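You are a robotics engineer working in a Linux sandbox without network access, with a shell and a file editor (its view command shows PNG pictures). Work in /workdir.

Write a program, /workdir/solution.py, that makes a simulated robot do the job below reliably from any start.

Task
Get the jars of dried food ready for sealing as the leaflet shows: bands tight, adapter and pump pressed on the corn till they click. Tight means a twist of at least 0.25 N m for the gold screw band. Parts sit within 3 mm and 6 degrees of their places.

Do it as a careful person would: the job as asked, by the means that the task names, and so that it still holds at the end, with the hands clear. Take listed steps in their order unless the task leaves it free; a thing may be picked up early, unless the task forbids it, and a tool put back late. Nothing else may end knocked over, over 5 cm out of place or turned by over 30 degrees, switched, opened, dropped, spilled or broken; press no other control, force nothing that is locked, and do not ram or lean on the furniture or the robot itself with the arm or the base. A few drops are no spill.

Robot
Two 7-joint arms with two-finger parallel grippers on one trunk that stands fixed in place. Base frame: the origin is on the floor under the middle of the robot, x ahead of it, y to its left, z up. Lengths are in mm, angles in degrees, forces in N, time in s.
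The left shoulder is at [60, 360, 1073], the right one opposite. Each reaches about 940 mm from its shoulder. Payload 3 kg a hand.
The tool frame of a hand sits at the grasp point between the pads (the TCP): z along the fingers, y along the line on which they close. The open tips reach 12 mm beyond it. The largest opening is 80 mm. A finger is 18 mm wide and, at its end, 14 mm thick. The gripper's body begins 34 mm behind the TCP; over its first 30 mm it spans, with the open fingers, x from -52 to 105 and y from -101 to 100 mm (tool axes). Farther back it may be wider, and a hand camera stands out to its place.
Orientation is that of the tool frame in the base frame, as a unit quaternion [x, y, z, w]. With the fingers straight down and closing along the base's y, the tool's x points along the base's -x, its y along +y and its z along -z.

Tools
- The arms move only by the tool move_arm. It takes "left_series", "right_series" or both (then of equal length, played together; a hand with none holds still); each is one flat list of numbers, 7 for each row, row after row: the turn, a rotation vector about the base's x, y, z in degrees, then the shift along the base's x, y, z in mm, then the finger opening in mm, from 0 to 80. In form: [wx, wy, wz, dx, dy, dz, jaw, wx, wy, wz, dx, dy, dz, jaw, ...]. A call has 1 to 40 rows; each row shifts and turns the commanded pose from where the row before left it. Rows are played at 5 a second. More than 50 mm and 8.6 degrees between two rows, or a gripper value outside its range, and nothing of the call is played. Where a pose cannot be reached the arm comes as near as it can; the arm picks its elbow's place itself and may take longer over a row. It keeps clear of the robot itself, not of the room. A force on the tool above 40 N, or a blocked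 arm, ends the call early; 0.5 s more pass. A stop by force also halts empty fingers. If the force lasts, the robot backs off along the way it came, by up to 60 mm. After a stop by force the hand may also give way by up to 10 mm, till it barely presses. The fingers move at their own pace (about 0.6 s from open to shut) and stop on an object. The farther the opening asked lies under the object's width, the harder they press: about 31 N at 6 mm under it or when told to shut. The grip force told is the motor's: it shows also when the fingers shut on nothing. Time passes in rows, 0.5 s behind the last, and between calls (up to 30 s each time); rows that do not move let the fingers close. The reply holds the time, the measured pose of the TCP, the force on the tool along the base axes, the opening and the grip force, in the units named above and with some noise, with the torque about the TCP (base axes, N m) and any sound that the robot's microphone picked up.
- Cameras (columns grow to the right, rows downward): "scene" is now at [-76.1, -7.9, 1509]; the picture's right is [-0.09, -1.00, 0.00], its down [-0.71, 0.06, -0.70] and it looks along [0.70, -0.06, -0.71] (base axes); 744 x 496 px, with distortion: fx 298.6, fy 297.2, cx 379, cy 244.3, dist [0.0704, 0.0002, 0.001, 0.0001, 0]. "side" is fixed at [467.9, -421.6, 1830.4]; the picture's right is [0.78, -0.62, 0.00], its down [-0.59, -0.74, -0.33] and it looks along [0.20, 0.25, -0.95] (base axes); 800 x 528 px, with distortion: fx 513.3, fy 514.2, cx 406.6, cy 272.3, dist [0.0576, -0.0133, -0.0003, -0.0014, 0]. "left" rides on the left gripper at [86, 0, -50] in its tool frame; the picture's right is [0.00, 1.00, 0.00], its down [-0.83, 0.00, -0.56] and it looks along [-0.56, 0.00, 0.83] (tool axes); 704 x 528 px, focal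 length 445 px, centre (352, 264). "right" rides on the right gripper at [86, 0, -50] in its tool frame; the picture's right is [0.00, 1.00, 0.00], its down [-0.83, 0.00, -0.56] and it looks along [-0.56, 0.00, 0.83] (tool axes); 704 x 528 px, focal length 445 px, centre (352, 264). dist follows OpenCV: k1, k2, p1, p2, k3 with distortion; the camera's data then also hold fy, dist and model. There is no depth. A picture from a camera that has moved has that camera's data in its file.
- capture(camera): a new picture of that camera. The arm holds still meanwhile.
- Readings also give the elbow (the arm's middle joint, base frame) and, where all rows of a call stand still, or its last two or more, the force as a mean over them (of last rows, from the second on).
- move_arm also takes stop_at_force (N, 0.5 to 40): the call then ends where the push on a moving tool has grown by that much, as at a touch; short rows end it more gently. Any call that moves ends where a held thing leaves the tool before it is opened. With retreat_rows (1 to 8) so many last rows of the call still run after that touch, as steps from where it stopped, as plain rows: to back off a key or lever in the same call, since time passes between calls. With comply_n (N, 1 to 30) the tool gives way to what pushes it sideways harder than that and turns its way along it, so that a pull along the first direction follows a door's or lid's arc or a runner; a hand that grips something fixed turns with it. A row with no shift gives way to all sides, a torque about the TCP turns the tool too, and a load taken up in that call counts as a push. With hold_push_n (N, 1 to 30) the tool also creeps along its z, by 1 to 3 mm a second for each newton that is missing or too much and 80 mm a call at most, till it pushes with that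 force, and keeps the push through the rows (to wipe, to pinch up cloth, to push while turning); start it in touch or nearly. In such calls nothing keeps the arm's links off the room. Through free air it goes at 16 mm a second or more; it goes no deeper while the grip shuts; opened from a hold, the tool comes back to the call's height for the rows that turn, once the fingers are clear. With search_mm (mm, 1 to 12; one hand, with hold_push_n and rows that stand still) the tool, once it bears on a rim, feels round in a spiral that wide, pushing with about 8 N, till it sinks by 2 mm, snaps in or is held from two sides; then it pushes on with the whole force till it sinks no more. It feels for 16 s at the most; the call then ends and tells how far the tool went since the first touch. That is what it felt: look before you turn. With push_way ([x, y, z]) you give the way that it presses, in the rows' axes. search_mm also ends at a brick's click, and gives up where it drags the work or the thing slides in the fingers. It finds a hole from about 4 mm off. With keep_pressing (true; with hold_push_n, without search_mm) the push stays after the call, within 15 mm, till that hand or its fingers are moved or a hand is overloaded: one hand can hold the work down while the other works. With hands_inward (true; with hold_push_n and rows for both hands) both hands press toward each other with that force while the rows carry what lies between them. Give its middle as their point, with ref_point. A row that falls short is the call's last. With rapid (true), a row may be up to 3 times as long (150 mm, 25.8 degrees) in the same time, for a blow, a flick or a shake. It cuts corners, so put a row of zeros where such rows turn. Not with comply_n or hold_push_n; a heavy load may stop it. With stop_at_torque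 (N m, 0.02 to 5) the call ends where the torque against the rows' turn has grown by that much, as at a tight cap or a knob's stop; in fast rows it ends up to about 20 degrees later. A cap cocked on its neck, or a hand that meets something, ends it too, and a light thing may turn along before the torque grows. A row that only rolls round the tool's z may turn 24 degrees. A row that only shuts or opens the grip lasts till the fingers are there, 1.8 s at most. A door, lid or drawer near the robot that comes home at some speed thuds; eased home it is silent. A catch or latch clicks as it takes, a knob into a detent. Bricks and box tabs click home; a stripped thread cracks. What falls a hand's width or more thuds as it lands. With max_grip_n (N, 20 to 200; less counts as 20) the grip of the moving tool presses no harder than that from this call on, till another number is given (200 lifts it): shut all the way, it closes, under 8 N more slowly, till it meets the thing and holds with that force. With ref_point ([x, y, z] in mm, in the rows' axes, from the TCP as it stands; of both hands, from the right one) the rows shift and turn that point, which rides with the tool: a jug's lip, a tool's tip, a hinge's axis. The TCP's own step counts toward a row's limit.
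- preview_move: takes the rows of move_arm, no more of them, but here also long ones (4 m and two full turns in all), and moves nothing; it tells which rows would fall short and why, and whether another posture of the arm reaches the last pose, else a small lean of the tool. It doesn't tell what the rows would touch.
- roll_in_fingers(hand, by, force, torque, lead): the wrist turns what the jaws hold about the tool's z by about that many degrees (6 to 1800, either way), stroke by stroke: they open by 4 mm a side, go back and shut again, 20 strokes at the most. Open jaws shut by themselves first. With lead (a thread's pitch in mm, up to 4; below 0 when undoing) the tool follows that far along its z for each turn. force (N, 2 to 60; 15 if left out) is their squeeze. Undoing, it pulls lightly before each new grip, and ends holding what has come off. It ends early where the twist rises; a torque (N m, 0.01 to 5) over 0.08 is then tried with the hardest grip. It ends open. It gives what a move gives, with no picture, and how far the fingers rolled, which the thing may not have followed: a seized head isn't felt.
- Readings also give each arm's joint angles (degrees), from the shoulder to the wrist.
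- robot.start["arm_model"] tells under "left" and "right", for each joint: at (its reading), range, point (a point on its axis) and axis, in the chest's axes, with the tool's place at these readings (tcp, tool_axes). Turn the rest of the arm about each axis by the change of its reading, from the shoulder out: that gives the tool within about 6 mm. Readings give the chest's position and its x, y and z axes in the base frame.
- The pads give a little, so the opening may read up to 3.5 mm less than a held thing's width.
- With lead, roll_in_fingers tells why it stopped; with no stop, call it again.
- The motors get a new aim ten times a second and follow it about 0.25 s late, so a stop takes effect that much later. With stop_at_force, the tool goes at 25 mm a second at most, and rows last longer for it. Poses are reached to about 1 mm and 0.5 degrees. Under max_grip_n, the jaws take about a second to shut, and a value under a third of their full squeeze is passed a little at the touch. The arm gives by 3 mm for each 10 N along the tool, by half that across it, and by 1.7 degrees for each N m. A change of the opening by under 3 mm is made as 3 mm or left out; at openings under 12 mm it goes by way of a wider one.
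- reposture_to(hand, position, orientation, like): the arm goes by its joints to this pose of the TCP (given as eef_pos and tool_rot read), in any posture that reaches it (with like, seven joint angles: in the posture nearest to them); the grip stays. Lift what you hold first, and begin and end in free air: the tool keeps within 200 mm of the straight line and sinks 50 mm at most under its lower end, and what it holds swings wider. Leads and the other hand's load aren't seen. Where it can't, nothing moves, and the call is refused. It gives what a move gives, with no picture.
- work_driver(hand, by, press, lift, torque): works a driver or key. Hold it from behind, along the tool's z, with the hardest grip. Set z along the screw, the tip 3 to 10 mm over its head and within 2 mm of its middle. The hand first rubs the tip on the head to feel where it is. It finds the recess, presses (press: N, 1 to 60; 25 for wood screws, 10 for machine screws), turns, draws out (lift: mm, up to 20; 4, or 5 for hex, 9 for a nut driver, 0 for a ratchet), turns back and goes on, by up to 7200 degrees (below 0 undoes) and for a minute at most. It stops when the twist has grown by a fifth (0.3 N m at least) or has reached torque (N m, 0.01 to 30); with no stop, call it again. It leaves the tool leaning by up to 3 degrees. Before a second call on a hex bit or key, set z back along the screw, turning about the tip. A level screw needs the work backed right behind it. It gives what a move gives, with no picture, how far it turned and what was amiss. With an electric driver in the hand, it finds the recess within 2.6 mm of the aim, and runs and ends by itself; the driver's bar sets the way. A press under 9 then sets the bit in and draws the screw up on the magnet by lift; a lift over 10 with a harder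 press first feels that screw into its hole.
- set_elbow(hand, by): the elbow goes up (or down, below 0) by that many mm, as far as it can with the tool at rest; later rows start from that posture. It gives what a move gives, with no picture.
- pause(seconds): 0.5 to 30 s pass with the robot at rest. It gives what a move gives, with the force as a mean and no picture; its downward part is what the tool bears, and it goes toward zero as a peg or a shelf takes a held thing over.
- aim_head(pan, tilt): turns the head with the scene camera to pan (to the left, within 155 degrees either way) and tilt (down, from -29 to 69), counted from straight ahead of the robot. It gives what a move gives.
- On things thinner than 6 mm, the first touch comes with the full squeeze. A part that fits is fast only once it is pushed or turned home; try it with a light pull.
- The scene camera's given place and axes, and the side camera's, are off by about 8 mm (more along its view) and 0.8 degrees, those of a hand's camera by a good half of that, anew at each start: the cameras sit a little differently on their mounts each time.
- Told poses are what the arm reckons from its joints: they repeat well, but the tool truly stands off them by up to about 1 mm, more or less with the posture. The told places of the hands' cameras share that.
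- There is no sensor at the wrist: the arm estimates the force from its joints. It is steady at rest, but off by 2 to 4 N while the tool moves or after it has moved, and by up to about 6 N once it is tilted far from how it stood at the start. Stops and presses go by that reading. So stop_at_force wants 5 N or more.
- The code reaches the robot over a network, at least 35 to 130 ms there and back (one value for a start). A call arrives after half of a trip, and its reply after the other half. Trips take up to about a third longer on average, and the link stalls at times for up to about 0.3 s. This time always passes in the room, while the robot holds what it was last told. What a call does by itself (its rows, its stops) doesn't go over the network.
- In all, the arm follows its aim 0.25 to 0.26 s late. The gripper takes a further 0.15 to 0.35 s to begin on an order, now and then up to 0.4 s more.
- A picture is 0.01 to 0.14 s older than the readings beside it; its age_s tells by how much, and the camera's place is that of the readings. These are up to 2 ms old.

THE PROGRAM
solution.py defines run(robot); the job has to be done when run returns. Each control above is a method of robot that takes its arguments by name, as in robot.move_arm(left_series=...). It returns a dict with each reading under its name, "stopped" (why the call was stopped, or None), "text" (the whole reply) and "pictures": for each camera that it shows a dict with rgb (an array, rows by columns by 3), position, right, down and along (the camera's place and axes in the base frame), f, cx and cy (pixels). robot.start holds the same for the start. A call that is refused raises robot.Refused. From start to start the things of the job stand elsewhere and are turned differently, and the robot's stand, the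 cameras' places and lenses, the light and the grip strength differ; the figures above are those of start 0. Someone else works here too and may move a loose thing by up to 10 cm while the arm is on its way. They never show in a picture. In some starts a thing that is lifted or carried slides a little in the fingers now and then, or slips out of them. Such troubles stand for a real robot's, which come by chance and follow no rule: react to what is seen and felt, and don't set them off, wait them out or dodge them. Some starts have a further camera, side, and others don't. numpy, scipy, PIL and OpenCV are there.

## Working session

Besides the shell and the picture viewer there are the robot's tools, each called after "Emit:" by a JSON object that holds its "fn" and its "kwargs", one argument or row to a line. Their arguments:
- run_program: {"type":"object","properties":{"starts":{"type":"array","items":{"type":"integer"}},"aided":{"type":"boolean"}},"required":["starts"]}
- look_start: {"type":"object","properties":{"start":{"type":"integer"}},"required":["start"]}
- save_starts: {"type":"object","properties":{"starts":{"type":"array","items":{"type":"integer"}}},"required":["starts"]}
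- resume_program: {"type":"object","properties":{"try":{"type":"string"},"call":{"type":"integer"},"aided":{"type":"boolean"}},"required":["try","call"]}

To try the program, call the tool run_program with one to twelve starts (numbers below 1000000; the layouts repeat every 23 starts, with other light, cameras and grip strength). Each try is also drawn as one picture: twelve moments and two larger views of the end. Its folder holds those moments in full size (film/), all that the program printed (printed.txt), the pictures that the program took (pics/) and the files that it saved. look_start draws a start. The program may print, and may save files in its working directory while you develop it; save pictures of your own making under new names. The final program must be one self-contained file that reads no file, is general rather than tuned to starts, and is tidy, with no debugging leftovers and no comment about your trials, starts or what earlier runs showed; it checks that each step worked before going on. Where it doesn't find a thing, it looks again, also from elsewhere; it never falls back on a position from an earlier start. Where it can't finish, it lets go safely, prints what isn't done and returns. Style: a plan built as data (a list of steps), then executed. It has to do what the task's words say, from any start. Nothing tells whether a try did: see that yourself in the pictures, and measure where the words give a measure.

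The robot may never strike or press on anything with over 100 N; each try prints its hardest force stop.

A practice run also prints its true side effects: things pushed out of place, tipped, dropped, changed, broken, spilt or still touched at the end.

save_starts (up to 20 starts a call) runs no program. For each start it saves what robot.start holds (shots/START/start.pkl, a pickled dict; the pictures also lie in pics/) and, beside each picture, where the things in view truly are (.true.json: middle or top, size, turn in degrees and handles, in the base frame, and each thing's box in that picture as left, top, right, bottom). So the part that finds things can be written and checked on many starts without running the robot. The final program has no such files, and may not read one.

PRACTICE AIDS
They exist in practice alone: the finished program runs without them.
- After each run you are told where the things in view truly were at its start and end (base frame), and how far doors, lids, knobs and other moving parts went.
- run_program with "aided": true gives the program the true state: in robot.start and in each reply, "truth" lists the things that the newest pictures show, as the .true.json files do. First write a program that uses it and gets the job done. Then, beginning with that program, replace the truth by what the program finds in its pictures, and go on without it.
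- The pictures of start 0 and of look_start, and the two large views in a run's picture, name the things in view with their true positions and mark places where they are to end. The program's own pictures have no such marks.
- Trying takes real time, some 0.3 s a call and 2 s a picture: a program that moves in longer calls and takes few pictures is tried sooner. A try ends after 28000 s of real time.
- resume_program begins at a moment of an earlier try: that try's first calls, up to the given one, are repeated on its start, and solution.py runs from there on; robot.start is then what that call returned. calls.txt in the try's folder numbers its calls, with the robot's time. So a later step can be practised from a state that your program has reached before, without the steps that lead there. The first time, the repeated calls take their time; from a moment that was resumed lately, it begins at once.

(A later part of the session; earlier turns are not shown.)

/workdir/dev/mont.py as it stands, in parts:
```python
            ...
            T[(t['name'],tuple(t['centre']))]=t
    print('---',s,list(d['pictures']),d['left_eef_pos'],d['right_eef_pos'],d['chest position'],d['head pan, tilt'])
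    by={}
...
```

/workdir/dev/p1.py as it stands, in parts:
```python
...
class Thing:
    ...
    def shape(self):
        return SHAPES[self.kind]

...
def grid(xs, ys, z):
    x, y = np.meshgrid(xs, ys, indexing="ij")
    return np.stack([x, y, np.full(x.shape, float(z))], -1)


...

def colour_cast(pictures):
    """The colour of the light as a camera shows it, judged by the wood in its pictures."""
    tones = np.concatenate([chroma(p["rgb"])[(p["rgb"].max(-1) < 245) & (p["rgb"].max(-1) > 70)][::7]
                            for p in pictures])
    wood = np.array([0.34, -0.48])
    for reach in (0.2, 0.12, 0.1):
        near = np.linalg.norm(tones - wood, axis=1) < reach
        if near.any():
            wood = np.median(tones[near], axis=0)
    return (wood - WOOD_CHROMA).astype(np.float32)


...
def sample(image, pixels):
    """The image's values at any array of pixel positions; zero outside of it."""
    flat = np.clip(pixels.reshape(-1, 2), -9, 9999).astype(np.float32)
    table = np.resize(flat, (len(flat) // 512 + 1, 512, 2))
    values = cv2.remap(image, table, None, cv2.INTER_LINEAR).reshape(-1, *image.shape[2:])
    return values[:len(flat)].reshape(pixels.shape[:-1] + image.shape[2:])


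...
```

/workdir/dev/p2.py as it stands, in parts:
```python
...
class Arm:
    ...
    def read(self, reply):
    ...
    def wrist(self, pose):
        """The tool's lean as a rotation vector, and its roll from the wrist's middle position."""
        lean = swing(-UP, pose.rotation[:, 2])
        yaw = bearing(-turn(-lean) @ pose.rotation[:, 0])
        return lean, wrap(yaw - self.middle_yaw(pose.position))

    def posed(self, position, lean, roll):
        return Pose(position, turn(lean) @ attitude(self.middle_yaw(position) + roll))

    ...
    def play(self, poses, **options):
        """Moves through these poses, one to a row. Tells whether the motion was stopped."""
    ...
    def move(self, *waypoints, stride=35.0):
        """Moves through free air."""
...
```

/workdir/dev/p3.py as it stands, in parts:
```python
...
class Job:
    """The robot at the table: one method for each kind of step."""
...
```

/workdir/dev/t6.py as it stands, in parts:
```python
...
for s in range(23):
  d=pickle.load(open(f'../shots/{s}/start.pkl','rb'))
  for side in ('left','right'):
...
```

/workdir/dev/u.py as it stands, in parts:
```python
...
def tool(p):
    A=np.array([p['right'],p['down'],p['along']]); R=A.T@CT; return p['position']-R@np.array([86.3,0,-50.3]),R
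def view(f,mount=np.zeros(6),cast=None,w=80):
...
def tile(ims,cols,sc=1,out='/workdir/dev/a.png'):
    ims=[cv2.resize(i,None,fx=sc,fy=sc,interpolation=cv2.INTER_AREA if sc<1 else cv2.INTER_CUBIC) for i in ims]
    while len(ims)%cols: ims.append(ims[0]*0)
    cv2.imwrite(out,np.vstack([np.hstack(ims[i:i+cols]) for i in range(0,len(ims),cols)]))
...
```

Emit:
{"fn": "run_program", "kwargs": {
  "starts": [1,5,7,9,10,13,16,19,20,22],
  "aided": true
}}

```text
start 1: the program ran to its end; ended at 82 s after 37 calls; force stops 0; side effects: none; picture: runs/011_start1/film.png
truly, at the start (base frame, mm): jar holder middle [738.0, -176.0, 758.0], turned -87.0 degrees; jar of dried corn middle [591.0, 35.0, 793.0], turned -90.0 degrees; oxygen absorber middle [510.0, 96.0, 748.0], turned -87.0 degrees; gold jar lid middle [572.0, -377.0, 758.0], turned -89.0 degrees; jar of dried peas middle [591.0, 135.0, 793.0], turned -90.0 degrees; oxygen absorber middle [633.0, 250.0, 752.0], turned -117.0 degrees; gold jar lid middle [573.0, -477.0, 758.0], turned -89.0 degrees; jar of dried carrots middle [695.0, 35.0, 793.0], turned -90.0 degrees; oxygen absorber middle [749.0, 207.0, 752.0], turned -87.0 degrees; gold jar lid middle [676.0, -376.0, 758.0], turned -89.0 degrees; jar of dried beets middle [695.0, 135.0, 793.0], turned -90.0 degrees; oxygen absorber middle [830.0, 243.0, 752.0], turned -145.0 degrees; gold jar lid middle [677.0, -476.0, 758.0], turned -89.0 degrees; gold screw band middle [574.0, -577.0, 753.0], turned -89.0 degrees; gold screw band middle [678.0, -576.0, 753.0], turned -89.0 degrees; gold screw band middle [780.0, -527.0, 753.0], turned -7.0 degrees
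truly, at the end (base frame, mm): jar holder middle [738.0, -176.0, 758.0], turned -87.0 degrees; jar of dried corn middle [591.0, 35.0, 793.0], turned -90.0 degrees; oxygen absorber middle [510.0, 96.0, 748.0], turned -87.0 degrees; gold jar lid middle [572.0, -377.0, 758.0], turned -89.0 degrees; jar of dried peas middle [591.0, 135.0, 793.0], turned -90.0 degrees; oxygen absorber middle [633.0, 250.0, 752.0], turned -117.0 degrees; gold jar lid middle [573.0, -477.0, 758.0], turned -89.0 degrees; jar of dried carrots middle [695.0, 35.0, 793.0], turned -90.0 degrees; oxygen absorber middle [749.0, 207.0, 752.0], turned -87.0 degrees; gold jar lid middle [676.0, -376.0, 758.0], turned -89.0 degrees; jar of dried beets middle [695.0, 135.0, 793.0], turned -90.0 degrees; oxygen absorber middle [830.0, 243.0, 752.0], turned -145.0 degrees; gold jar lid middle [677.0, -476.0, 758.0], turned -89.0 degrees; gold screw band middle [574.0, -577.0, 753.0], turned -89.0 degrees; gold screw band middle [678.0, -576.0, 753.0], turned -89.0 degrees; gold screw band middle [780.0, -527.0, 753.0], turned -7.0 degrees
survey the left arm was stopped: stopped in row 14 (left hand): the arm was blocked; the commanded pose is now the measured one

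start 5: the program ran to its end; ended at 91 s after 45 calls; force stops 0; side effects: none; picture: runs/011_start5/film.png
truly, at the start (base frame, mm): jar holder middle [742.0, 28.0, 758.0], turned -97.0 degrees; jar of dried corn middle [641.0, 235.0, 793.0], turned -90.0 degrees; oxygen absorber middle [557.0, 457.0, 748.0], turned 50.0 degrees; gold jar lid middle [612.0, -177.0, 758.0], turned -89.0 degrees; jar of dried peas middle [641.0, 335.0, 793.0], turned -90.0 degrees; oxygen absorber middle [658.0, 426.0, 752.0], turned 124.0 degrees; gold jar lid middle [613.0, -277.0, 758.0], turned -89.0 degrees; jar of dried carrots middle [745.0, 235.0, 793.0], turned -90.0 degrees; oxygen absorber middle [760.0, 425.0, 752.0], turned 8.0 degrees; gold jar lid middle [716.0, -176.0, 758.0], turned -89.0 degrees; jar of dried beets middle [745.0, 335.0, 793.0], turned -90.0 degrees; oxygen absorber middle [848.0, 407.0, 752.0], turned 83.0 degrees; gold jar lid middle [717.0, -276.0, 758.0], turned -89.0 degrees; gold screw band middle [596.0, -377.0, 753.0], turned -119.0 degrees; gold screw band middle [718.0, -376.0, 753.0], turned -89.0 degrees; gold screw band middle [822.0, -374.0, 753.0], turned -89.0 degrees
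truly, at the end (base frame, mm): jar holder middle [742.0, 28.0, 758.0], turned -97.0 degrees; jar of dried corn middle [641.0, 235.0, 793.0], turned -90.0 degrees; oxygen absorber middle [557.0, 457.0, 748.0], turned 50.0 degrees; gold jar lid middle [612.0, -177.0, 758.0], turned -89.0 degrees; jar of dried peas middle [641.0, 335.0, 793.0], turned -90.0 degrees; oxygen absorber middle [658.0, 426.0, 752.0], turned 124.0 degrees; gold jar lid middle [613.0, -277.0, 758.0], turned -89.0 degrees; jar of dried carrots middle [745.0, 235.0, 793.0], turned -90.0 degrees; oxygen absorber middle [760.0, 425.0, 752.0], turned 8.0 degrees; gold jar lid middle [716.0, -176.0, 758.0], turned -89.0 degrees; jar of dried beets middle [745.0, 335.0, 793.0], turned -90.0 degrees; oxygen absorber middle [848.0, 407.0, 752.0], turned 83.0 degrees; gold jar lid middle [717.0, -276.0, 758.0], turned -89.0 degrees; gold screw band middle [596.0, -377.0, 753.0], turned -119.0 degrees; gold screw band middle [718.0, -376.0, 753.0], turned -89.0 degrees; gold screw band middle [822.0, -374.0, 753.0], turned -89.0 degrees

start 7: the program ran to its end; ended at 95 s after 45 calls; force stops 0; side effects: none; picture: runs/011_start7/film.png
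truly, at the start (base frame, mm): jar holder middle [729.0, -15.0, 758.0], turned -84.0 degrees; jar of dried corn middle [656.0, 214.0, 793.0], turned 98.0 degrees; oxygen absorber middle [603.0, 429.0, 752.0], turned -6.0 degrees; gold jar lid middle [651.0, -216.0, 758.0], turned -90.0 degrees; jar of dried peas middle [646.0, 317.0, 793.0], turned 43.0 degrees; oxygen absorber middle [673.0, 406.0, 752.0], turned -102.0 degrees; gold jar lid middle [650.0, -316.0, 758.0], turned -90.0 degrees; jar of dried carrots middle [753.0, 201.0, 793.0], turned -88.0 degrees; oxygen absorber middle [770.0, 407.0, 752.0], turned -88.0 degrees; gold jar lid middle [755.0, -217.0, 758.0], turned -90.0 degrees; jar of dried beets middle [749.0, 301.0, 793.0], turned -88.0 degrees; oxygen absorber middle [882.0, 325.0, 752.0], turned -136.0 degrees; gold jar lid middle [754.0, -317.0, 758.0], turned -90.0 degrees; gold screw band middle [650.0, -416.0, 753.0], turned -90.0 degrees; gold screw band middle [754.0, -417.0, 753.0], turned -90.0 degrees; gold screw band middle [858.0, -418.0, 753.0], turned -90.0 degrees
truly, at the end (base frame, mm): jar holder middle [729.0, -15.0, 758.0], turned -84.0 degrees; jar of dried corn middle [656.0, 214.0, 793.0], turned 98.0 degrees; oxygen absorber middle [603.0, 429.0, 752.0], turned -6.0 degrees; gold jar lid middle [651.0, -216.0, 758.0], turned -90.0 degrees; jar of dried peas middle [646.0, 317.0, 793.0], turned 43.0 degrees; oxygen absorber middle [673.0, 406.0, 752.0], turned -102.0 degrees; gold jar lid middle [650.0, -316.0, 758.0], turned -90.0 degrees; jar of dried carrots middle [753.0, 201.0, 793.0], turned -88.0 degrees; oxygen absorber middle [770.0, 407.0, 752.0], turned -88.0 degrees; gold jar lid middle [755.0, -217.0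, 758.0], turned -90.0 degrees; jar of dried beets middle [749.0, 301.0, 793.0], turned -88.0 degrees; oxygen absorber middle [882.0, 325.0, 752.0], turned -136.0 degrees; gold jar lid middle [754.0, -317.0, 758.0], turned -90.0 degrees; gold screw band middle [650.0, -416.0, 753.0], turned -90.0 degrees; gold screw band middle [754.0, -417.0, 753.0], turned -90.0 degrees; gold screw band middle [858.0, -418.0, 753.0], turned -90.0 degrees

start 9: the program ran to its end; ended at 94 s after 45 calls; force stops 0; side effects: none; picture: runs/011_start9/film.png
truly, at the start (base frame, mm): jar holder middle [729.0, 35.0, 758.0], turned -100.0 degrees; jar of dried corn middle [604.0, 238.0, 793.0], turned -88.0 degrees; oxygen absorber middle [596.0, 462.0, 752.0], turned 77.0 degrees; gold jar lid middle [574.0, -177.0, 758.0], turned -88.0 degrees; jar of dried peas middle [614.0, 339.0, 793.0], turned -98.0 degrees; oxygen absorber middle [665.0, 429.0, 752.0], turned 136.0 degrees; gold jar lid middle [578.0, -277.0, 758.0], turned -88.0 degrees; jar of dried carrots middle [708.0, 241.0, 793.0], turned -88.0 degrees; oxygen absorber middle [737.0, 475.0, 752.0], turned 97.0 degrees; gold jar lid middle [678.0, -173.0, 758.0], turned -88.0 degrees; jar of dried beets middle [705.0, 341.0, 793.0], turned -88.0 degrees; oxygen absorber middle [829.0, 431.0, 752.0], turned 154.0 degrees; gold jar lid middle [682.0, -273.0, 758.0], turned -88.0 degrees; gold screw band middle [581.0, -377.0, 753.0], turned -88.0 degrees; gold screw band middle [685.0, -373.0, 753.0], turned -88.0 degrees; gold screw band middle [783.0, -309.0, 753.0], turned -46.0 degrees
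truly, at the end (base frame, mm): jar holder middle [729.0, 35.0, 758.0], turned -100.0 degrees; jar of dried corn middle [604.0, 238.0, 793.0], turned -88.0 degrees; oxygen absorber middle [596.0, 462.0, 752.0], turned 77.0 degrees; gold jar lid middle [574.0, -177.0, 758.0], turned -88.0 degrees; jar of dried peas middle [614.0, 339.0, 793.0], turned -98.0 degrees; oxygen absorber middle [665.0, 429.0, 752.0], turned 136.0 degrees; gold jar lid middle [578.0, -277.0, 758.0], turned -88.0 degrees; jar of dried carrots middle [708.0, 241.0, 793.0], turned -88.0 degrees; oxygen absorber middle [737.0, 475.0, 752.0], turned 97.0 degrees; gold jar lid middle [678.0, -173.0, 758.0], turned -88.0 degrees; jar of dried beets middle [705.0, 341.0, 793.0], turned -88.0 degrees; oxygen absorber middle [829.0, 431.0, 752.0], turned 154.0 degrees; gold jar lid middle [682.0, -273.0, 758.0], turned -88.0 degrees; gold screw band middle [581.0, -377.0, 753.0], turned -88.0 degrees; gold screw band middle [685.0, -373.0, 753.0], turned -88.0 degrees; gold screw band middle [783.0, -309.0, 753.0], turned -46.0 degrees

start 10: the program ran to its end; ended at 95 s after 45 calls; force stops 0; side effects: none; picture: runs/011_start10/film.png
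truly, at the start (base frame, mm): jar holder middle [765.0, -159.0, 758.0], turned -89.0 degrees; jar of dried corn middle [643.0, 39.0, 793.0], turned -88.0 degrees; oxygen absorber middle [594.0, 262.0, 752.0], turned -60.0 degrees; gold jar lid middle [634.0, -361.0, 758.0], turned -93.0 degrees; jar of dried peas middle [639.0, 139.0, 793.0], turned -88.0 degrees; oxygen absorber middle [694.0, 246.0, 752.0], turned -88.0 degrees; gold jar lid middle [629.0, -461.0, 758.0], turned -93.0 degrees; jar of dried carrots middle [747.0, 43.0, 793.0], turned -88.0 degrees; oxygen absorber middle [782.0, 276.0, 752.0], turned -103.0 degrees; gold jar lid middle [738.0, -366.0, 758.0], turned -93.0 degrees; jar of dried beets middle [743.0, 143.0, 793.0], turned -88.0 degrees; oxygen absorber middle [869.0, 187.0, 752.0], turned -59.0 degrees; gold jar lid middle [733.0, -466.0, 758.0], turned -93.0 degrees; gold screw band middle [624.0, -561.0, 753.0], turned -93.0 degrees; gold screw band middle [728.0, -566.0, 753.0], turned -93.0 degrees; gold screw band middle [832.0, -571.0, 753.0], turned -93.0 degrees
truly, at the end (base frame, mm): jar holder middle [765.0, -159.0, 758.0], turned -89.0 degrees; jar of dried corn middle [643.0, 39.0, 793.0], turned -88.0 degrees; oxygen absorber middle [594.0, 262.0, 752.0], turned -60.0 degrees; gold jar lid middle [634.0, -361.0, 758.0], turned -93.0 degrees; jar of dried peas middle [639.0, 139.0, 793.0], turned -88.0 degrees; oxygen absorber middle [694.0, 246.0, 752.0], turned -88.0 degrees; gold jar lid middle [629.0, -461.0, 758.0], turned -93.0 degrees; jar of dried carrots middle [747.0, 43.0, 793.0], turned -88.0 degrees; oxygen absorber middle [782.0, 276.0, 752.0], turned -103.0 degrees; gold jar lid middle [738.0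, -366.0, 758.0], turned -93.0 degrees; jar of dried beets middle [743.0, 143.0, 793.0], turned -88.0 degrees; oxygen absorber middle [869.0, 187.0, 752.0], turned -59.0 degrees; gold jar lid middle [733.0, -466.0, 758.0], turned -93.0 degrees; gold screw band middle [624.0, -561.0, 753.0], turned -93.0 degrees; gold screw band middle [728.0, -566.0, 753.0], turned -93.0 degrees; gold screw band middle [832.0, -571.0, 753.0], turned -93.0 degrees

start 13: the program ran to its end; ended at 92 s after 45 calls; force stops 0; side effects: none; picture: runs/011_start13/film.png
truly, at the start (base frame, mm): jar holder middle [817.0, -123.0, 758.0], turned -90.0 degrees; jar of dried corn middle [641.0, 85.0, 793.0], turned -90.0 degrees; oxygen absorber middle [605.0, 307.0, 752.0], turned -130.0 degrees; gold jar lid middle [636.0, -309.0, 758.0], turned -92.0 degrees; jar of dried peas middle [641.0, 185.0, 793.0], turned -90.0 degrees; oxygen absorber middle [703.0, 263.0, 752.0], turned -11.0 degrees; gold jar lid middle [632.0, -409.0, 758.0], turned -92.0 degrees; jar of dried carrots middle [745.0, 85.0, 793.0], turned -90.0 degrees; oxygen absorber middle [771.0, 263.0, 752.0], turned 20.0 degrees; gold jar lid middle [740.0, -313.0, 758.0], turned -92.0 degrees; jar of dried beets middle [745.0, 185.0, 793.0], turned -90.0 degrees; oxygen absorber middle [858.0, 220.0, 752.0], turned -162.0 degrees; gold jar lid middle [736.0, -413.0, 758.0], turned -92.0 degrees; gold screw band middle [628.0, -509.0, 753.0], turned -92.0 degrees; gold screw band middle [727.0, -502.0, 753.0], turned 74.0 degrees; gold screw band middle [836.0, -517.0, 753.0], turned -92.0 degrees
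truly, at the end (base frame, mm): jar holder middle [817.0, -123.0, 758.0], turned -90.0 degrees; jar of dried corn middle [641.0, 85.0, 793.0], turned -90.0 degrees; oxygen absorber middle [605.0, 307.0, 752.0], turned -130.0 degrees; gold jar lid middle [636.0, -309.0, 758.0], turned -92.0 degrees; jar of dried peas middle [641.0, 185.0, 793.0], turned -90.0 degrees; oxygen absorber middle [703.0, 263.0, 752.0], turned -11.0 degrees; gold jar lid middle [632.0, -409.0, 758.0], turned -92.0 degrees; jar of dried carrots middle [745.0, 85.0, 793.0], turned -90.0 degrees; oxygen absorber middle [771.0, 263.0, 752.0], turned 20.0 degrees; gold jar lid middle [740.0, -313.0, 758.0], turned -92.0 degrees; jar of dried beets middle [745.0, 185.0, 793.0], turned -90.0 degrees; oxygen absorber middle [858.0, 220.0, 752.0], turned -162.0 degrees; gold jar lid middle [736.0, -413.0, 758.0], turned -92.0 degrees; gold screw band middle [628.0, -509.0, 753.0], turned -92.0 degrees; gold screw band middle [727.0, -502.0, 753.0], turned 74.0 degrees; gold screw band middle [836.0, -517.0, 753.0], turned -92.0 degrees

start 16: the program ran to its end; ended at 84 s after 37 calls; force stops 0; side effects: none; picture: runs/011_start16/film.png
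truly, at the start (base frame, mm): jar holder middle [775.0, -177.0, 758.0], turned -95.0 degrees; jar of dried corn middle [654.0, 38.0, 793.0], turned -86.0 degrees; oxygen absorber middle [622.0, 210.0, 752.0], turned -28.0 degrees; gold jar lid middle [641.0, -375.0, 758.0], turned -90.0 degrees; jar of dried peas middle [647.0, 138.0, 793.0], turned -86.0 degrees; oxygen absorber middle [664.0, 271.0, 752.0], turned -173.0 degrees; gold jar lid middle [641.0, -475.0, 758.0], turned -90.0 degrees; jar of dried carrots middle [757.0, 45.0, 793.0], turned -86.0 degrees; oxygen absorber middle [768.0, 251.0, 752.0], turned -86.0 degrees; gold jar lid middle [745.0, -375.0, 758.0], turned -90.0 degrees; jar of dried beets middle [754.0, 174.0, 793.0], turned 180.0 degrees; oxygen absorber middle [864.0, 259.0, 752.0], turned 154.0 degrees; gold jar lid middle [745.0, -475.0, 758.0], turned -90.0 degrees; gold screw band middle [641.0, -575.0, 753.0], turned -90.0 degrees; gold screw band middle [745.0, -575.0, 753.0], turned -90.0 degrees; gold screw band middle [835.0, -523.0, 753.0], turned -170.0 degrees
truly, at the end (base frame, mm): jar holder middle [775.0, -177.0, 758.0], turned -95.0 degrees; jar of dried corn middle [654.0, 38.0, 793.0], turned -86.0 degrees; oxygen absorber middle [622.0, 210.0, 752.0], turned -28.0 degrees; gold jar lid middle [641.0, -375.0, 758.0], turned -90.0 degrees; jar of dried peas middle [647.0, 138.0, 793.0], turned -86.0 degrees; oxygen absorber middle [664.0, 271.0, 752.0], turned -173.0 degrees; gold jar lid middle [641.0, -475.0, 758.0], turned -90.0 degrees; jar of dried carrots middle [757.0, 45.0, 793.0], turned -86.0 degrees; oxygen absorber middle [768.0, 251.0, 752.0], turned -86.0 degrees; gold jar lid middle [745.0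, -375.0, 758.0], turned -90.0 degrees; jar of dried beets middle [754.0, 174.0, 793.0], turned 180.0 degrees; oxygen absorber middle [864.0, 259.0, 752.0], turned 154.0 degrees; gold jar lid middle [745.0, -475.0, 758.0], turned -90.0 degrees; gold screw band middle [641.0, -575.0, 753.0], turned -90.0 degrees; gold screw band middle [745.0, -575.0, 753.0], turned -90.0 degrees; gold screw band middle [835.0, -523.0, 753.0], turned -170.0 degrees
survey the left arm was stopped: stopped in row 13 (left hand): the arm was blocked (forearm on something outside); the commanded pose is now the measured one

start 19: the program ran to its end; ended at 93 s after 45 calls; force stops 0; side effects: none; picture: runs/011_start19/film.png
truly, at the start (base frame, mm): jar holder middle [730.0, -70.0, 758.0], turned -80.0 degrees; jar of dried corn middle [641.0, 135.0, 793.0], turned -90.0 degrees; oxygen absorber middle [612.0, 317.0, 752.0], turned -34.0 degrees; gold jar lid middle [641.0, -275.0, 758.0], turned -90.0 degrees; jar of dried peas middle [641.0, 235.0, 793.0], turned -90.0 degrees; oxygen absorber middle [700.0, 340.0, 752.0], turned -90.0 degrees; gold jar lid middle [641.0, -375.0, 758.0], turned -90.0 degrees; jar of dried carrots middle [756.0, 131.0, 793.0], turned -112.0 degrees; oxygen absorber middle [822.0, 316.0, 752.0], turned -121.0 degrees; gold jar lid middle [745.0, -275.0, 758.0], turned -90.0 degrees; jar of dried beets middle [745.0, 235.0, 793.0], turned -90.0 degrees; oxygen absorber middle [889.0, 319.0, 752.0], turned 79.0 degrees; gold jar lid middle [745.0, -375.0, 758.0], turned -90.0 degrees; gold screw band middle [641.0, -475.0, 753.0], turned -90.0 degrees; gold screw band middle [745.0, -475.0, 753.0], turned -90.0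 degrees; gold screw band middle [848.0, -460.0, 753.0], turned 5.0 degrees
truly, at the end (base frame, mm): jar holder middle [730.0, -70.0, 758.0], turned -80.0 degrees; jar of dried corn middle [641.0, 135.0, 793.0], turned -90.0 degrees; oxygen absorber middle [612.0, 317.0, 752.0], turned -34.0 degrees; gold jar lid middle [641.0, -275.0, 758.0], turned -90.0 degrees; jar of dried peas middle [641.0, 235.0, 793.0], turned -90.0 degrees; oxygen absorber middle [700.0, 340.0, 752.0], turned -90.0 degrees; gold jar lid middle [641.0, -375.0, 758.0], turned -90.0 degrees; jar of dried carrots middle [756.0, 131.0, 793.0], turned -112.0 degrees; oxygen absorber middle [822.0, 316.0, 752.0], turned -121.0 degrees; gold jar lid middle [745.0, -275.0, 758.0], turned -90.0 degrees; jar of dried beets middle [745.0, 235.0, 793.0], turned -90.0 degrees; oxygen absorber middle [889.0, 319.0, 752.0], turned 79.0 degrees; gold jar lid middle [745.0, -375.0, 758.0], turned -90.0 degrees; gold screw band middle [641.0, -475.0, 753.0], turned -90.0 degrees; gold screw band middle [745.0, -475.0, 753.0], turned -90.0 degrees; gold screw band middle [848.0, -460.0, 753.0], turned 5.0 degrees

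start 20: the program ran to its end; ended at 94 s after 45 calls; force stops 0; side effects: none; picture: runs/011_start20/film.png
truly, at the start (base frame, mm): jar holder middle [712.0, -120.0, 758.0], turned -7.0 degrees; jar of dried corn middle [535.0, 71.0, 793.0], turned -109.0 degrees; oxygen absorber middle [530.0, 290.0, 752.0], turned -90.0 degrees; gold jar lid middle [541.0, -325.0, 758.0], turned -90.0 degrees; jar of dried peas middle [533.0, 200.0, 793.0], turned -46.0 degrees; oxygen absorber middle [588.0, 311.0, 752.0], turned 167.0 degrees; gold jar lid middle [541.0, -425.0, 758.0], turned -90.0 degrees; jar of dried carrots middle [645.0, 85.0, 793.0], turned -90.0 degrees; oxygen absorber middle [722.0, 218.0, 752.0], turned 169.0 degrees; gold jar lid middle [645.0, -325.0, 758.0], turned -90.0 degrees; jar of dried beets middle [645.0, 185.0, 793.0], turned -90.0 degrees; oxygen absorber middle [742.0, 301.0, 752.0], turned -116.0 degrees; gold jar lid middle [645.0, -425.0, 758.0], turned -90.0 degrees; gold screw band middle [541.0, -525.0, 753.0], turned -90.0 degrees; gold screw band middle [645.0, -525.0, 753.0], turned -90.0 degrees; gold screw band middle [746.0, -451.0, 753.0], turned -139.0 degrees
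truly, at the end (base frame, mm): jar holder middle [712.0, -120.0, 758.0], turned -7.0 degrees; jar of dried corn middle [535.0, 71.0, 793.0], turned -109.0 degrees; oxygen absorber middle [530.0, 290.0, 752.0], turned -90.0 degrees; gold jar lid middle [541.0, -325.0, 758.0], turned -90.0 degrees; jar of dried peas middle [533.0, 200.0, 793.0], turned -46.0 degrees; oxygen absorber middle [588.0, 311.0, 752.0], turned 167.0 degrees; gold jar lid middle [541.0, -425.0, 758.0], turned -90.0 degrees; jar of dried carrots middle [645.0, 85.0, 793.0], turned -90.0 degrees; oxygen absorber middle [722.0, 218.0, 752.0], turned 169.0 degrees; gold jar lid middle [645.0, -325.0, 758.0], turned -90.0 degrees; jar of dried beets middle [645.0, 185.0, 793.0], turned -90.0 degrees; oxygen absorber middle [742.0, 301.0, 752.0], turned -116.0 degrees; gold jar lid middle [645.0, -425.0, 758.0], turned -90.0 degrees; gold screw band middle [541.0, -525.0, 753.0], turned -90.0 degrees; gold screw band middle [645.0, -525.0, 753.0], turned -90.0 degrees; gold screw band middle [746.0, -451.0, 753.0], turned -139.0 degrees

start 22: the program ran to its end; ended at 85 s after 37 calls; force stops 0; side effects: none; picture: runs/011_start22/film.png
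truly, at the start (base frame, mm): jar holder middle [821.0, -160.0, 758.0], turned -176.0 degrees; jar of dried corn middle [641.0, 35.0, 793.0], turned -90.0 degrees; oxygen absorber middle [645.0, 223.0, 752.0], turned 82.0 degrees; gold jar lid middle [621.0, -374.0, 758.0], turned -86.0 degrees; jar of dried peas middle [641.0, 135.0, 793.0], turned -90.0 degrees; oxygen absorber middle [700.0, 240.0, 752.0], turned -90.0 degrees; gold jar lid middle [628.0, -473.0, 758.0], turned -86.0 degrees; jar of dried carrots middle [745.0, 35.0, 793.0], turned -90.0 degrees; oxygen absorber middle [759.0, 253.0, 752.0], turned -10.0 degrees; gold jar lid middle [724.0, -366.0, 758.0], turned -86.0 degrees; jar of dried beets middle [745.0, 135.0, 793.0], turned -90.0 degrees; oxygen absorber middle [873.0, 252.0, 752.0], turned 110.0 degrees; gold jar lid middle [732.0, -465.0, 758.0], turned -86.0 degrees; gold screw band middle [636.0, -573.0, 753.0], turned -86.0 degrees; gold screw band middle [740.0, -565.0, 753.0], turned -86.0 degrees; gold screw band middle [860.0, -511.0, 753.0], turned -137.0 degrees
truly, at the end (base frame, mm): jar holder middle [821.0, -160.0, 758.0], turned -176.0 degrees; jar of dried corn middle [641.0, 35.0, 793.0], turned -90.0 degrees; oxygen absorber middle [645.0, 223.0, 752.0], turned 82.0 degrees; gold jar lid middle [621.0, -374.0, 758.0], turned -86.0 degrees; jar of dried peas middle [641.0, 135.0, 793.0], turned -90.0 degrees; oxygen absorber middle [700.0, 240.0, 752.0], turned -90.0 degrees; gold jar lid middle [628.0, -473.0, 758.0], turned -86.0 degrees; jar of dried carrots middle [745.0, 35.0, 793.0], turned -90.0 degrees; oxygen absorber middle [759.0, 253.0, 752.0], turned -10.0 degrees; gold jar lid middle [724.0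, -366.0, 758.0], turned -86.0 degrees; jar of dried beets middle [745.0, 135.0, 793.0], turned -90.0 degrees; oxygen absorber middle [873.0, 252.0, 752.0], turned 110.0 degrees; gold jar lid middle [732.0, -465.0, 758.0], turned -86.0 degrees; gold screw band middle [636.0, -573.0, 753.0], turned -86.0 degrees; gold screw band middle [740.0, -565.0, 753.0], turned -86.0 degrees; gold screw band middle [860.0, -511.0, 753.0], turned -137.0 degrees
survey the left arm was stopped: stopped in row 16 (left hand): the arm was blocked; the commanded pose is now the measured one
```

```bash
cd /workdir && ls runs/011_start16 runs/011_start16/film; tail -5 runs/011_start16/calls.txt
```

```text
runs/011_start16:
cal.pkl
calls.txt
film
film.png
pics
printed.txt
solution.py

runs/011_start16/film:
00_0s.png
01_8s.png
02_15s.png
03_24s.png
04_30s.png
05_39s.png
06_55s.png
07_61s.png
08_70s.png
09_78s.png
10_84s.png
11_84s.png
33 78.1 s move_arm
34 78.2 s capture
35 80.6 s move_arm
36 80.7 s capture
37 84.0 s move_arm
```

View /workdir/runs/011_start16/film.png

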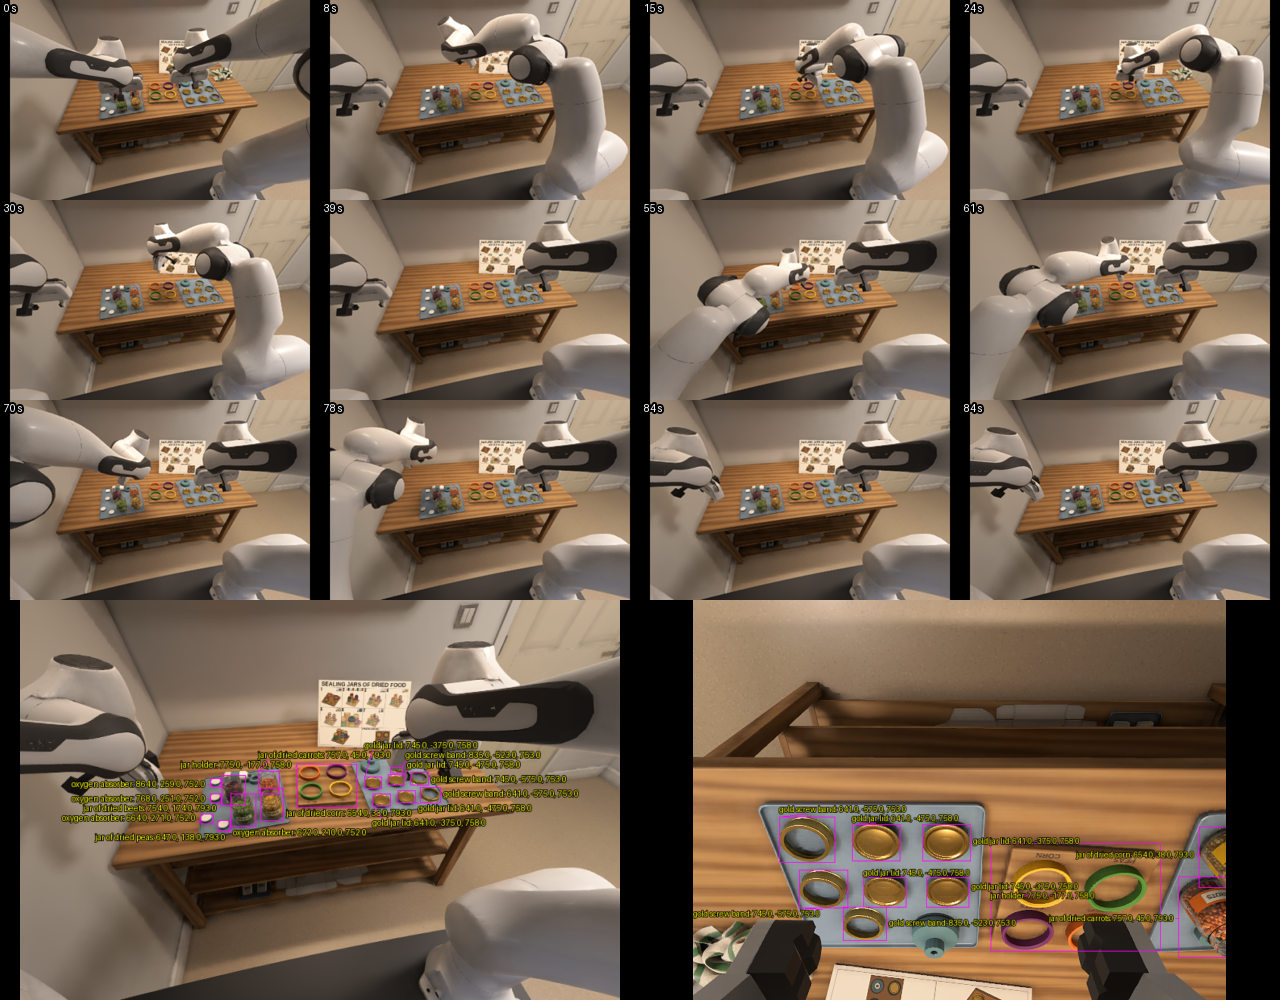

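```bash
cd /workdir/dev && cat > t10.py <<'E'
from u import *
ims=[]
for s in (16,1,0,9):
    d=pickle.load(open(f'../shots/{s}/start.pkl','rb')); print(d['left_elbow'],d['left_eef_pos'],d['left_joint angles'])
    p=d['pictures']['scene']; A=np.array([p['right'],p['down'],p['along']])
    for z in (0,740):
        g=grid(np.arange(1400,200,-3),np.arange(900,-200,-3),z)
        uv=cv2.projectPoints(((g-p['position'])@A.T).reshape(-1,3),np.zeros(3),np.zeros(3),np.array([[p['f'],0,p['cx']],[0,p['fy'],p['cy']],[0,0,1]]),p['dist'])[0].reshape(*g.shape[:2],2)
        im=sample(p['rgb'],uv)[...,::-1].copy()
        for y in range(400,900,100): u=(900-y)//3; cv2.line(im,(u,0),(u,400),(0,0,255),1); cv2.putText(im,str(y),(u-12,10),0,.35,(0,255,255))
        cv2.putText(im,f'{s} z{z}',(250,20),0,.6,(0,255,255)); ims.append(im)
tile(ims,4)
E
python3 t10.py
```

```text
[110.1, 323.1, 1393.9] [478.9, 75.5, 1022.9] [27.3, -3.7, 6.8, 130.5, 0.6, 53.2, 33.8]
[237.9, 295.1, 1338.9] [677.0, 115.5, 1062.9] [18.6, 20.8, 3.5, 91.6, -1.4, 67.7, 22.4]
[125.0, 323.1, 1391.1] [527.6, 106.1, 1050.3] [21.9, -1.4, 6.6, 123.4, 0.2, 58.0, 28.5]
[31.9, 350.0, 1398.0] [489.2, 248.3, 1092.2] [5.5, -19.1, 8.5, 135.7, 3.1, 63.3, 11.9]
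```

View /workdir/dev/a.png

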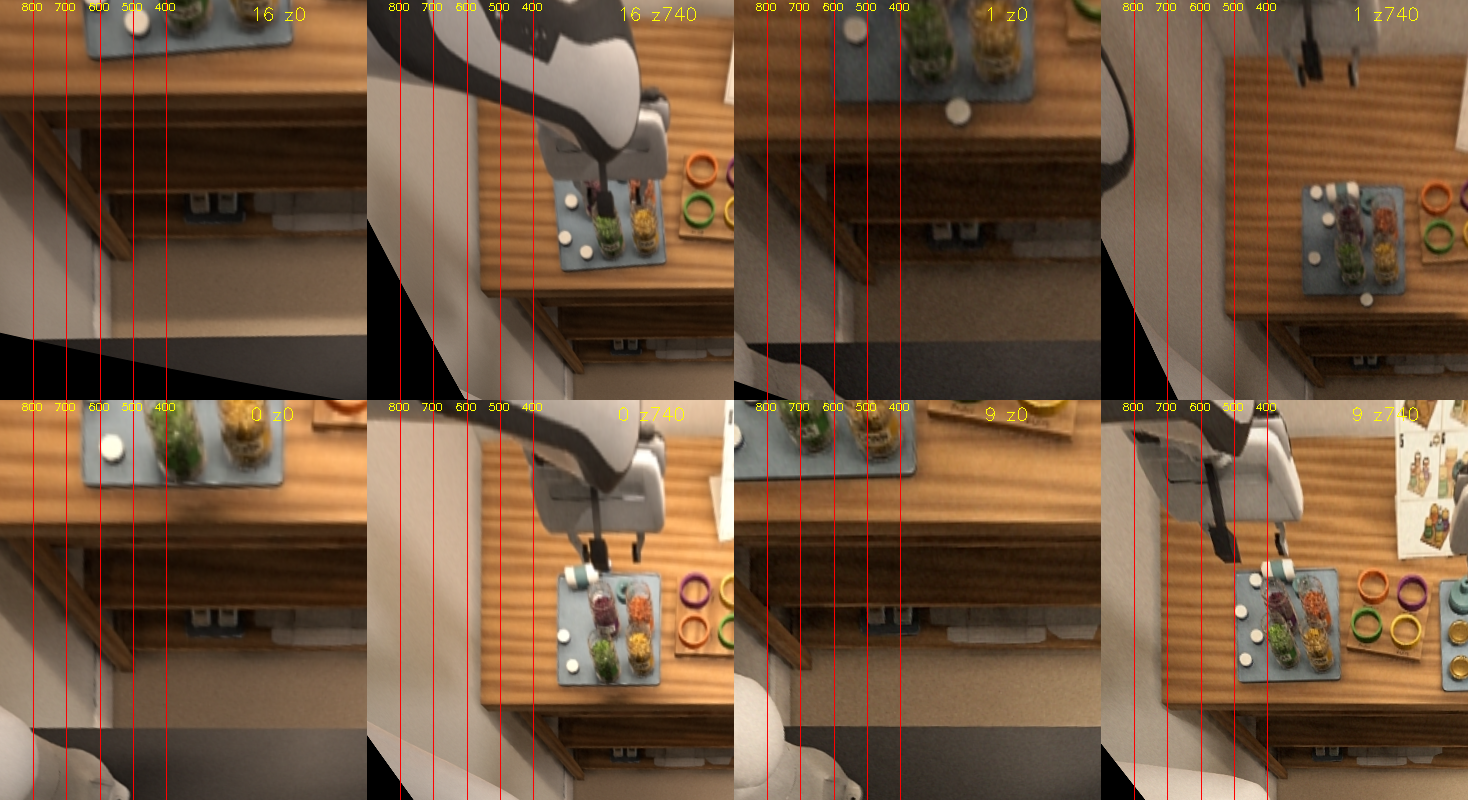

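```bash
cd /workdir/dev && cat > tail.py <<'E'


class Spy:
    def __init__(s,r): s.r=r; s.start=r.start; s.last=r.start
    def __getattr__(s,n):
        def f(**k):
            o=getattr(s.r,n)(**k)
            if 'left_elbow' in o: s.last=o
            return o
        return f
def run(robot):
    robot=Spy(robot); job=Job(robot); L=job.left; log=open('log.txt','w')
    def say(tag):
        l,r=L.wrist(L.pose); print(tag,L.pose.position.round(),l[:2].round(),round(r),'E',np.round(robot.last['left_elbow']),np.round(robot.last['left_joint angles']),file=log,flush=True)
    say('start')
    def go(p,lean,roll):
        try: L.move(L.posed(np.array(p,float),np.array(lean,float),roll)); say('')
        except Trouble as t: say(str(t)[-60:])
    for p in ((560,230,900),(750,100,900),(430,250,1050)):
        for roll in (45,90,135,90,0,-45,-90,-135,-90,0): go(p,(0,0,0),roll)
    for lean in ((20,0,0),(-20,0,0),(0,-30,0),(0,20,0)):
        for roll in (0,120,0,-120,0): go((620,200,950),lean,roll)
    go((620,200,950),(0,0,0),120)
    for i in range(2): L.play([L.aim]*10); say('wait')
    r=robot.set_elbow(hand='left',by=100); L.read(r); say('elbow'); print(r['text'][-300:],file=log)
    for i in range(2): L.play([L.aim]*10); say('wait')
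    go((600,200,950),(0,0,0),120); go((500,200,950),(0,0,0),120)
    print(robot.preview_move(left_series=[0,0,-100,0,0,0,80]),file=log)
E
cat p1.py p2.py p3.py tail.py > ../solution.py
```

```text
(no output)
```

Emit:
{"fn": "run_program", "kwargs": {
  "starts": [9],
  "aided": true
}}

```text
start 9: the program ran to its end; ended at 151 s after 59 calls; force stops 0; side effects: none; picture: runs/012_start9/film.png
truly, at the start (base frame, mm): jar holder middle [729.0, 35.0, 758.0], turned -100.0 degrees; jar of dried corn middle [604.0, 238.0, 793.0], turned -88.0 degrees; oxygen absorber middle [596.0, 462.0, 752.0], turned 77.0 degrees; gold jar lid middle [574.0, -177.0, 758.0], turned -88.0 degrees; jar of dried peas middle [614.0, 339.0, 793.0], turned -98.0 degrees; oxygen absorber middle [665.0, 429.0, 752.0], turned 136.0 degrees; gold jar lid middle [578.0, -277.0, 758.0], turned -88.0 degrees; jar of dried carrots middle [708.0, 241.0, 793.0], turned -88.0 degrees; oxygen absorber middle [737.0, 475.0, 752.0], turned 97.0 degrees; gold jar lid middle [678.0, -173.0, 758.0], turned -88.0 degrees; jar of dried beets middle [705.0, 341.0, 793.0], turned -88.0 degrees; oxygen absorber middle [829.0, 431.0, 752.0], turned 154.0 degrees; gold jar lid middle [682.0, -273.0, 758.0], turned -88.0 degrees; gold screw band middle [581.0, -377.0, 753.0], turned -88.0 degrees; gold screw band middle [685.0, -373.0, 753.0], turned -88.0 degrees; gold screw band middle [783.0, -309.0, 753.0], turned -46.0 degrees
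truly, at the end (base frame, mm): jar holder middle [729.0, 35.0, 758.0], turned -100.0 degrees; jar of dried corn middle [604.0, 238.0, 793.0], turned -88.0 degrees; oxygen absorber middle [596.0, 462.0, 752.0], turned 77.0 degrees; gold jar lid middle [574.0, -177.0, 758.0], turned -88.0 degrees; jar of dried peas middle [614.0, 339.0, 793.0], turned -98.0 degrees; oxygen absorber middle [665.0, 429.0, 752.0], turned 136.0 degrees; gold jar lid middle [578.0, -277.0, 758.0], turned -88.0 degrees; jar of dried carrots middle [708.0, 241.0, 793.0], turned -88.0 degrees; oxygen absorber middle [737.0, 475.0, 752.0], turned 97.0 degrees; gold jar lid middle [678.0, -173.0, 758.0], turned -88.0 degrees; jar of dried beets middle [705.0, 341.0, 793.0], turned -88.0 degrees; oxygen absorber middle [829.0, 431.0, 752.0], turned 154.0 degrees; gold jar lid middle [682.0, -273.0, 758.0], turned -88.0 degrees; gold screw band middle [581.0, -377.0, 753.0], turned -88.0 degrees; gold screw band middle [685.0, -373.0, 753.0], turned -88.0 degrees; gold screw band middle [783.0, -309.0, 753.0], turned -46.0 degrees
```

```bash
cd /workdir && cat runs/012_start9/log.txt | tr -s ' ' | tr -d '.'
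```

```text
start [ 489 248 1092] [-0 0] 59 E [ 32 350 1398] [ 6 -19 8 136 3 63 12]
 [560 230 900] [0 0] 45 E [ 195 334 1369] [ 6 10 8 134 -2 36 2]
 [560 230 900] [ 0 -0] 90 E [ 193 329 1370] [ 10 10 4 134 -1 36 46]
 [560 229 900] [ 0 -0] 135 E [ 192 325 1370] [ 15 10 -0 134 -0 36 91]
 [560 229 901] [ 0 -0] 90 E [ 193 329 1370] [ 11 10 4 134 -1 36 46]
 [560 230 900] [0 0] 0 E [ 196 338 1369] [ 2 10 13 134 -4 36 -42]
 [560 229 901] [ 0 -0] -45 E [ 196 342 1369] [ -3 11 17 134 -6 36 -86]
 [560 230 900] [-0 0] -90 E [ 198 348 1369] [ -8 11 22 134 -6 36 -130]
 [560 230 901] [-0 0] -135 E [ 199 354 1368] [ -13 11 27 134 -8 36 -174]
 [560 230 900] [0 0] -90 E [ 198 348 1369] [ -8 11 22 134 -7 37 -130]
 [560 230 901] [ 0 -0] 0 E [ 195 338 1370] [ 2 10 13 134 -4 36 -42]
 [750 99 901] [0 0] 45 E [ 327 273 1240] [16 45 6 77 -5 59 2]
 [750 100 900] [-0 0] 90 E [ 321 258 1241] [22 44 -2 78 2 58 44]
 [750 100 900] [0 0] 135 E [ 315 242 1239] [ 28 45 -10 77 8 58 86]
 [750 100 901] [ 0 -0] 90 E [ 320 257 1241] [22 44 -2 78 1 58 44]
 [749 100 901] [ 0 -0] 0 E [ 332 290 1239] [ 10 45 14 78 -12 58 -40]
 [750 100 901] [0 0] -45 E [ 339 304 1234] [ 5 47 22 77 -18 60 -81]
 [750 100 900] [-0 0] -90 E [ 344 319 1229] [ 0 48 29 77 -24 61 -123]
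 [750 100 900] [0 0] -135 E [ 350 333 1221] [ -4 51 36 76 -31 63 -165]
 [750 100 900] [-0 -0] -90 E [ 344 319 1229] [ 0 48 28 77 -24 61 -123]
 [750 100 900] [-0 0] 0 E [ 332 288 1238] [ 11 45 13 77 -11 59 -40]
 [ 430 248 1050] [-0 -0] 45 E [ -16 352 1391] [ 6 -28 11 149 6 58 -4]
 [ 429 251 1050] [-0 0] 90 E [ -23 327 1387] [ -4 -29 19 149 11 59 36]
 [ 429 251 1050] [-0 -0] 135 E [ -29 303 1382] [-12 -31 27 149 16 60 77]
 [ 429 250 1050] [0 0] 90 E [ -22 329 1388] [ -3 -29 19 149 10 59 36]
 [ 429 250 1050] [ 0 -0] 0 E [ -11 373 1391] [ 14 -27 3 150 1 58 -46]
 [ 429 250 1050] [ 0 -0] -45 E [ -6 394 1391] [ 22 -28 -5 150 -3 58 -88]
 [ 429 250 1050] [ 0 -0] -90 E [ 2 415 1390] [ 30 -28 -13 150 -7 58 -129]
 [ 429 251 1050] [ 0 -0] -135 E [ 8 434 1387] [ 37 -29 -20 149 -11 59 -171]
 [ 429 251 1050] [0 0] -90 E [100e+00 412e+02 139e+03] [ 29 -28 -12 149 -7 58 -129]
 [ 429 251 1050] [-0 0] 0 E [ -11 372 1391] [ 13 -27 3 150 2 58 -47]
 [620 200 950] [20 0] 0 E [ 229 309 1348] [ 13 18 8 112 -24 60 -26]
 [620 201 949] [20 0] 120 E [ 222 292 1348] [ 25 18 -5 113 -20 58 92]
 [620 201 950] [20 -0] 0 E [ 228 309 1348] [ 13 18 8 113 -25 60 -26]
 [620 200 950] [20 0] -120 E [ 236 327 1346] [ 1 19 22 112 -29 62 -142]
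 [620 200 950] [20 0] 0 E [ 229 309 1348] [ 13 18 8 112 -25 60 -25]
 [619 200 950] [-20 -0] 0 E [ 212 349 1362] [ -5 14 18 122 23 42 -66]
 [619 200 950] [-20 0] 120 E [ 211 335 1362] [ 6 13 6 122 27 44 52]
 [620 200 949] [-20 0] 0 E [ 214 349 1361] [ -5 14 18 122 23 43 -66]
 [620 200 950] [-20 0] -120 E [ 217 368 1359] [ -19 15 32 122 17 42 -182]
 [620 200 950] [-20 -0] 0 E [ 213 349 1361] [ -5 14 18 122 23 43 -65]
 [619 201 949] [ -0 -30] 0 E [ 189 325 1371] [ 21 10 -9 136 -43 7 -7]
 [619 200 950] [ -0 -30] 120 E [ 180 298 1370] [ 47 11 -33 138 -24 4 98]
 [620 200 950] [ -0 -30] 0 E [ 188 322 1371] [ 24 10 -12 136 -40 7 -9]
 [620 200 950] [ -0 -30] -120 E [ 193 338 1371] [ 5 10 6 135 -48 9 -124]
 [620 200 950] [ 0 -30] 0 E [ 188 324 1371] [ 22 10 -9 136 -41 7 -8]
 [620 201 950] [ 0 20] 0 E [ 261 320 1327] [ 9 24 6 101 2 74 -47]
 [620 200 951] [-0 20] 120 E [ 254 290 1326] [ 24 25 -11 100 10 75 68]
 [620 201 951] [ 0 20] 0 E [ 261 318 1327] [ 9 24 6 101 3 74 -47]
 [620 200 950] [-0 20] -120 E [ 268 346 1324] [ -4 26 22 101 -4 74 -163]
 [620 200 950] [ 0 20] 0 E [ 262 318 1327] [ 10 24 5 101 3 74 -47]
 [620 201 950] [-0 -0] 120 E [ 208 306 1359] [ 25 14 -9 119 3 47 73]
wait [620 201 950] [-0 -0] 120 E [ 208 306 1359] [ 25 14 -9 119 3 47 73]
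wait [620 201 950] [-0 -0] 120 E [ 208 306 1359] [ 25 14 -9 119 3 47 73]
elbow [620 201 950] [-0 -0] 120 E [ 208 306 1359] [ 25 14 -9 119 3 47 73]
 [025, -001, -007]
right_gripper_width: 800
right_gripper_force: 01
right_joint angles: [155, -63, 54, 1323, 07, 541, 204]
right_elbow: [1030, -3400, 13959]
chest position: [-00, -00, 10733]
chest axes: [[10, 00, 00], [00, 10, 00], [00, 00, 10]]
head pan, tilt: [17, 457]
wait [620 201 950] [-0 -0] 120 E [ 208 306 1359] [ 25 14 -9 119 3 47 73]
wait [620 201 950] [-0 -0] 120 E [ 208 306 1359] [ 25 14 -9 119 3 47 73]
 [600 200 950] [ 0 -0] 120 E [ 194 310 1366] [ 26 12 -9 123 2 46 74]
 [500 200 950] [-0 0] 120 E [ 123 339 1393] [ 27 -3 -7 142 -0 41 75]
{'stopped': None, 'text': 'every row is in reach', 'every row is in reach': '', 'truth': [{'name': 'jar holder', 'centre': [7290, 350, 7580], 'size': [2240, 2300, 370], 'yaw': -1000, 'tilt': 0, 'foot_top_z': [7400, 7770]}, {'name': 'jar of dried corn', 'centre': [6040, 2380, 7930], 'size': [730, 730, 980], 'yaw': -880, 'tilt': 0, 'foot_top_z': [7440, 8420]}, {'name': 'oxygen absorber', 'centre': [5960, 4620, 7520], 'size': [360, 360, 160], 'yaw': 770, 'tilt': 0, 'foot_top_z': [7440, 7600]}, {'name': 'gold jar lid', 'centre': [5740, -1770, 7580], 'size': [680, 680, 30], 'yaw': -880, 'tilt': 0, 'foot_top_z': [7560, 7590]}, {'name': 'jar of dried peas', 'centre': [6140, 3390, 7930], 'size': [730, 730, 980], 'yaw': -980, 'tilt': 0, 'foot_top_z': [7440, 8420]}, {'name': 'oxygen absorber', 'centre': [6650, 4290, 7520], 'size': [360, 360, 160], 'yaw': 1360, 'tilt': 0, 'foot_top_z': [7440, 7600]}, {'name': 'gold jar lid', 'centre': [5780, -2770, 7580], 'size': [680, 680, 30], 'yaw': -880, 'tilt': 0, 'foot_top_z': [7560, 7590]}, {'name': 'jar of dried carrots', 'centre': [7080, 2410, 7930],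 'size': [730, 730, 980], 'yaw': -880, 'tilt': 0, 'foot_top_z': [7440, 8420]}, {'name': 'oxygen absorber', 'centre': [7370, 4750, 7520], 'size': [360, 360, 160], 'yaw': 970, 'tilt': 0, 'foot_top_z': [7440, 7600]}, {'name': 'gold jar lid', 'centre': [6780, -1730, 7580], 'size': [680, 680, 30], 'yaw': -880, 'tilt': 0, 'foot_top_z': [7560, 7590]}, {'name': 'jar of dried beets', 'centre': [7050, 3410, 7930], 'size': [730, 730, 980], 'yaw': -880, 'tilt': 0, 'foot_top_z': [7440, 8420]}, {'name': 'oxygen absorber', 'centre': [8290, 4310, 7520], 'size': [360, 360, 160], 'yaw': 1540, 'tilt': 0, 'foot_top_z': [7440, 7600]}, {'name': 'gold jar lid', 'centre': [6820, -2730, 7580], 'size': [680, 680, 30], 'yaw': -880, 'tilt': 0, 'foot_top_z': [7560, 7590]}, {'name': 'gold screw band', 'centre': [5810, -3770, 7530], 'size': [730, 710, 170], 'yaw': -880, 'tilt': 0, 'foot_top_z': [7440, 7610]}, {'name': 'gold screw band', 'centre': [6850, -3730, 7530], 'size': [730, 710, 170], 'yaw': -880, 'tilt': 0, 'foot_top_z': [7440, 7610]}, {'name': 'gold screw band', 'centre': [7830, -3090, 7530], 'size': [730, 710, 170], 'yaw': -460, 'tilt': 0, 'foot_top_z': [7440, 7610]}], 'pictures': {}}
```

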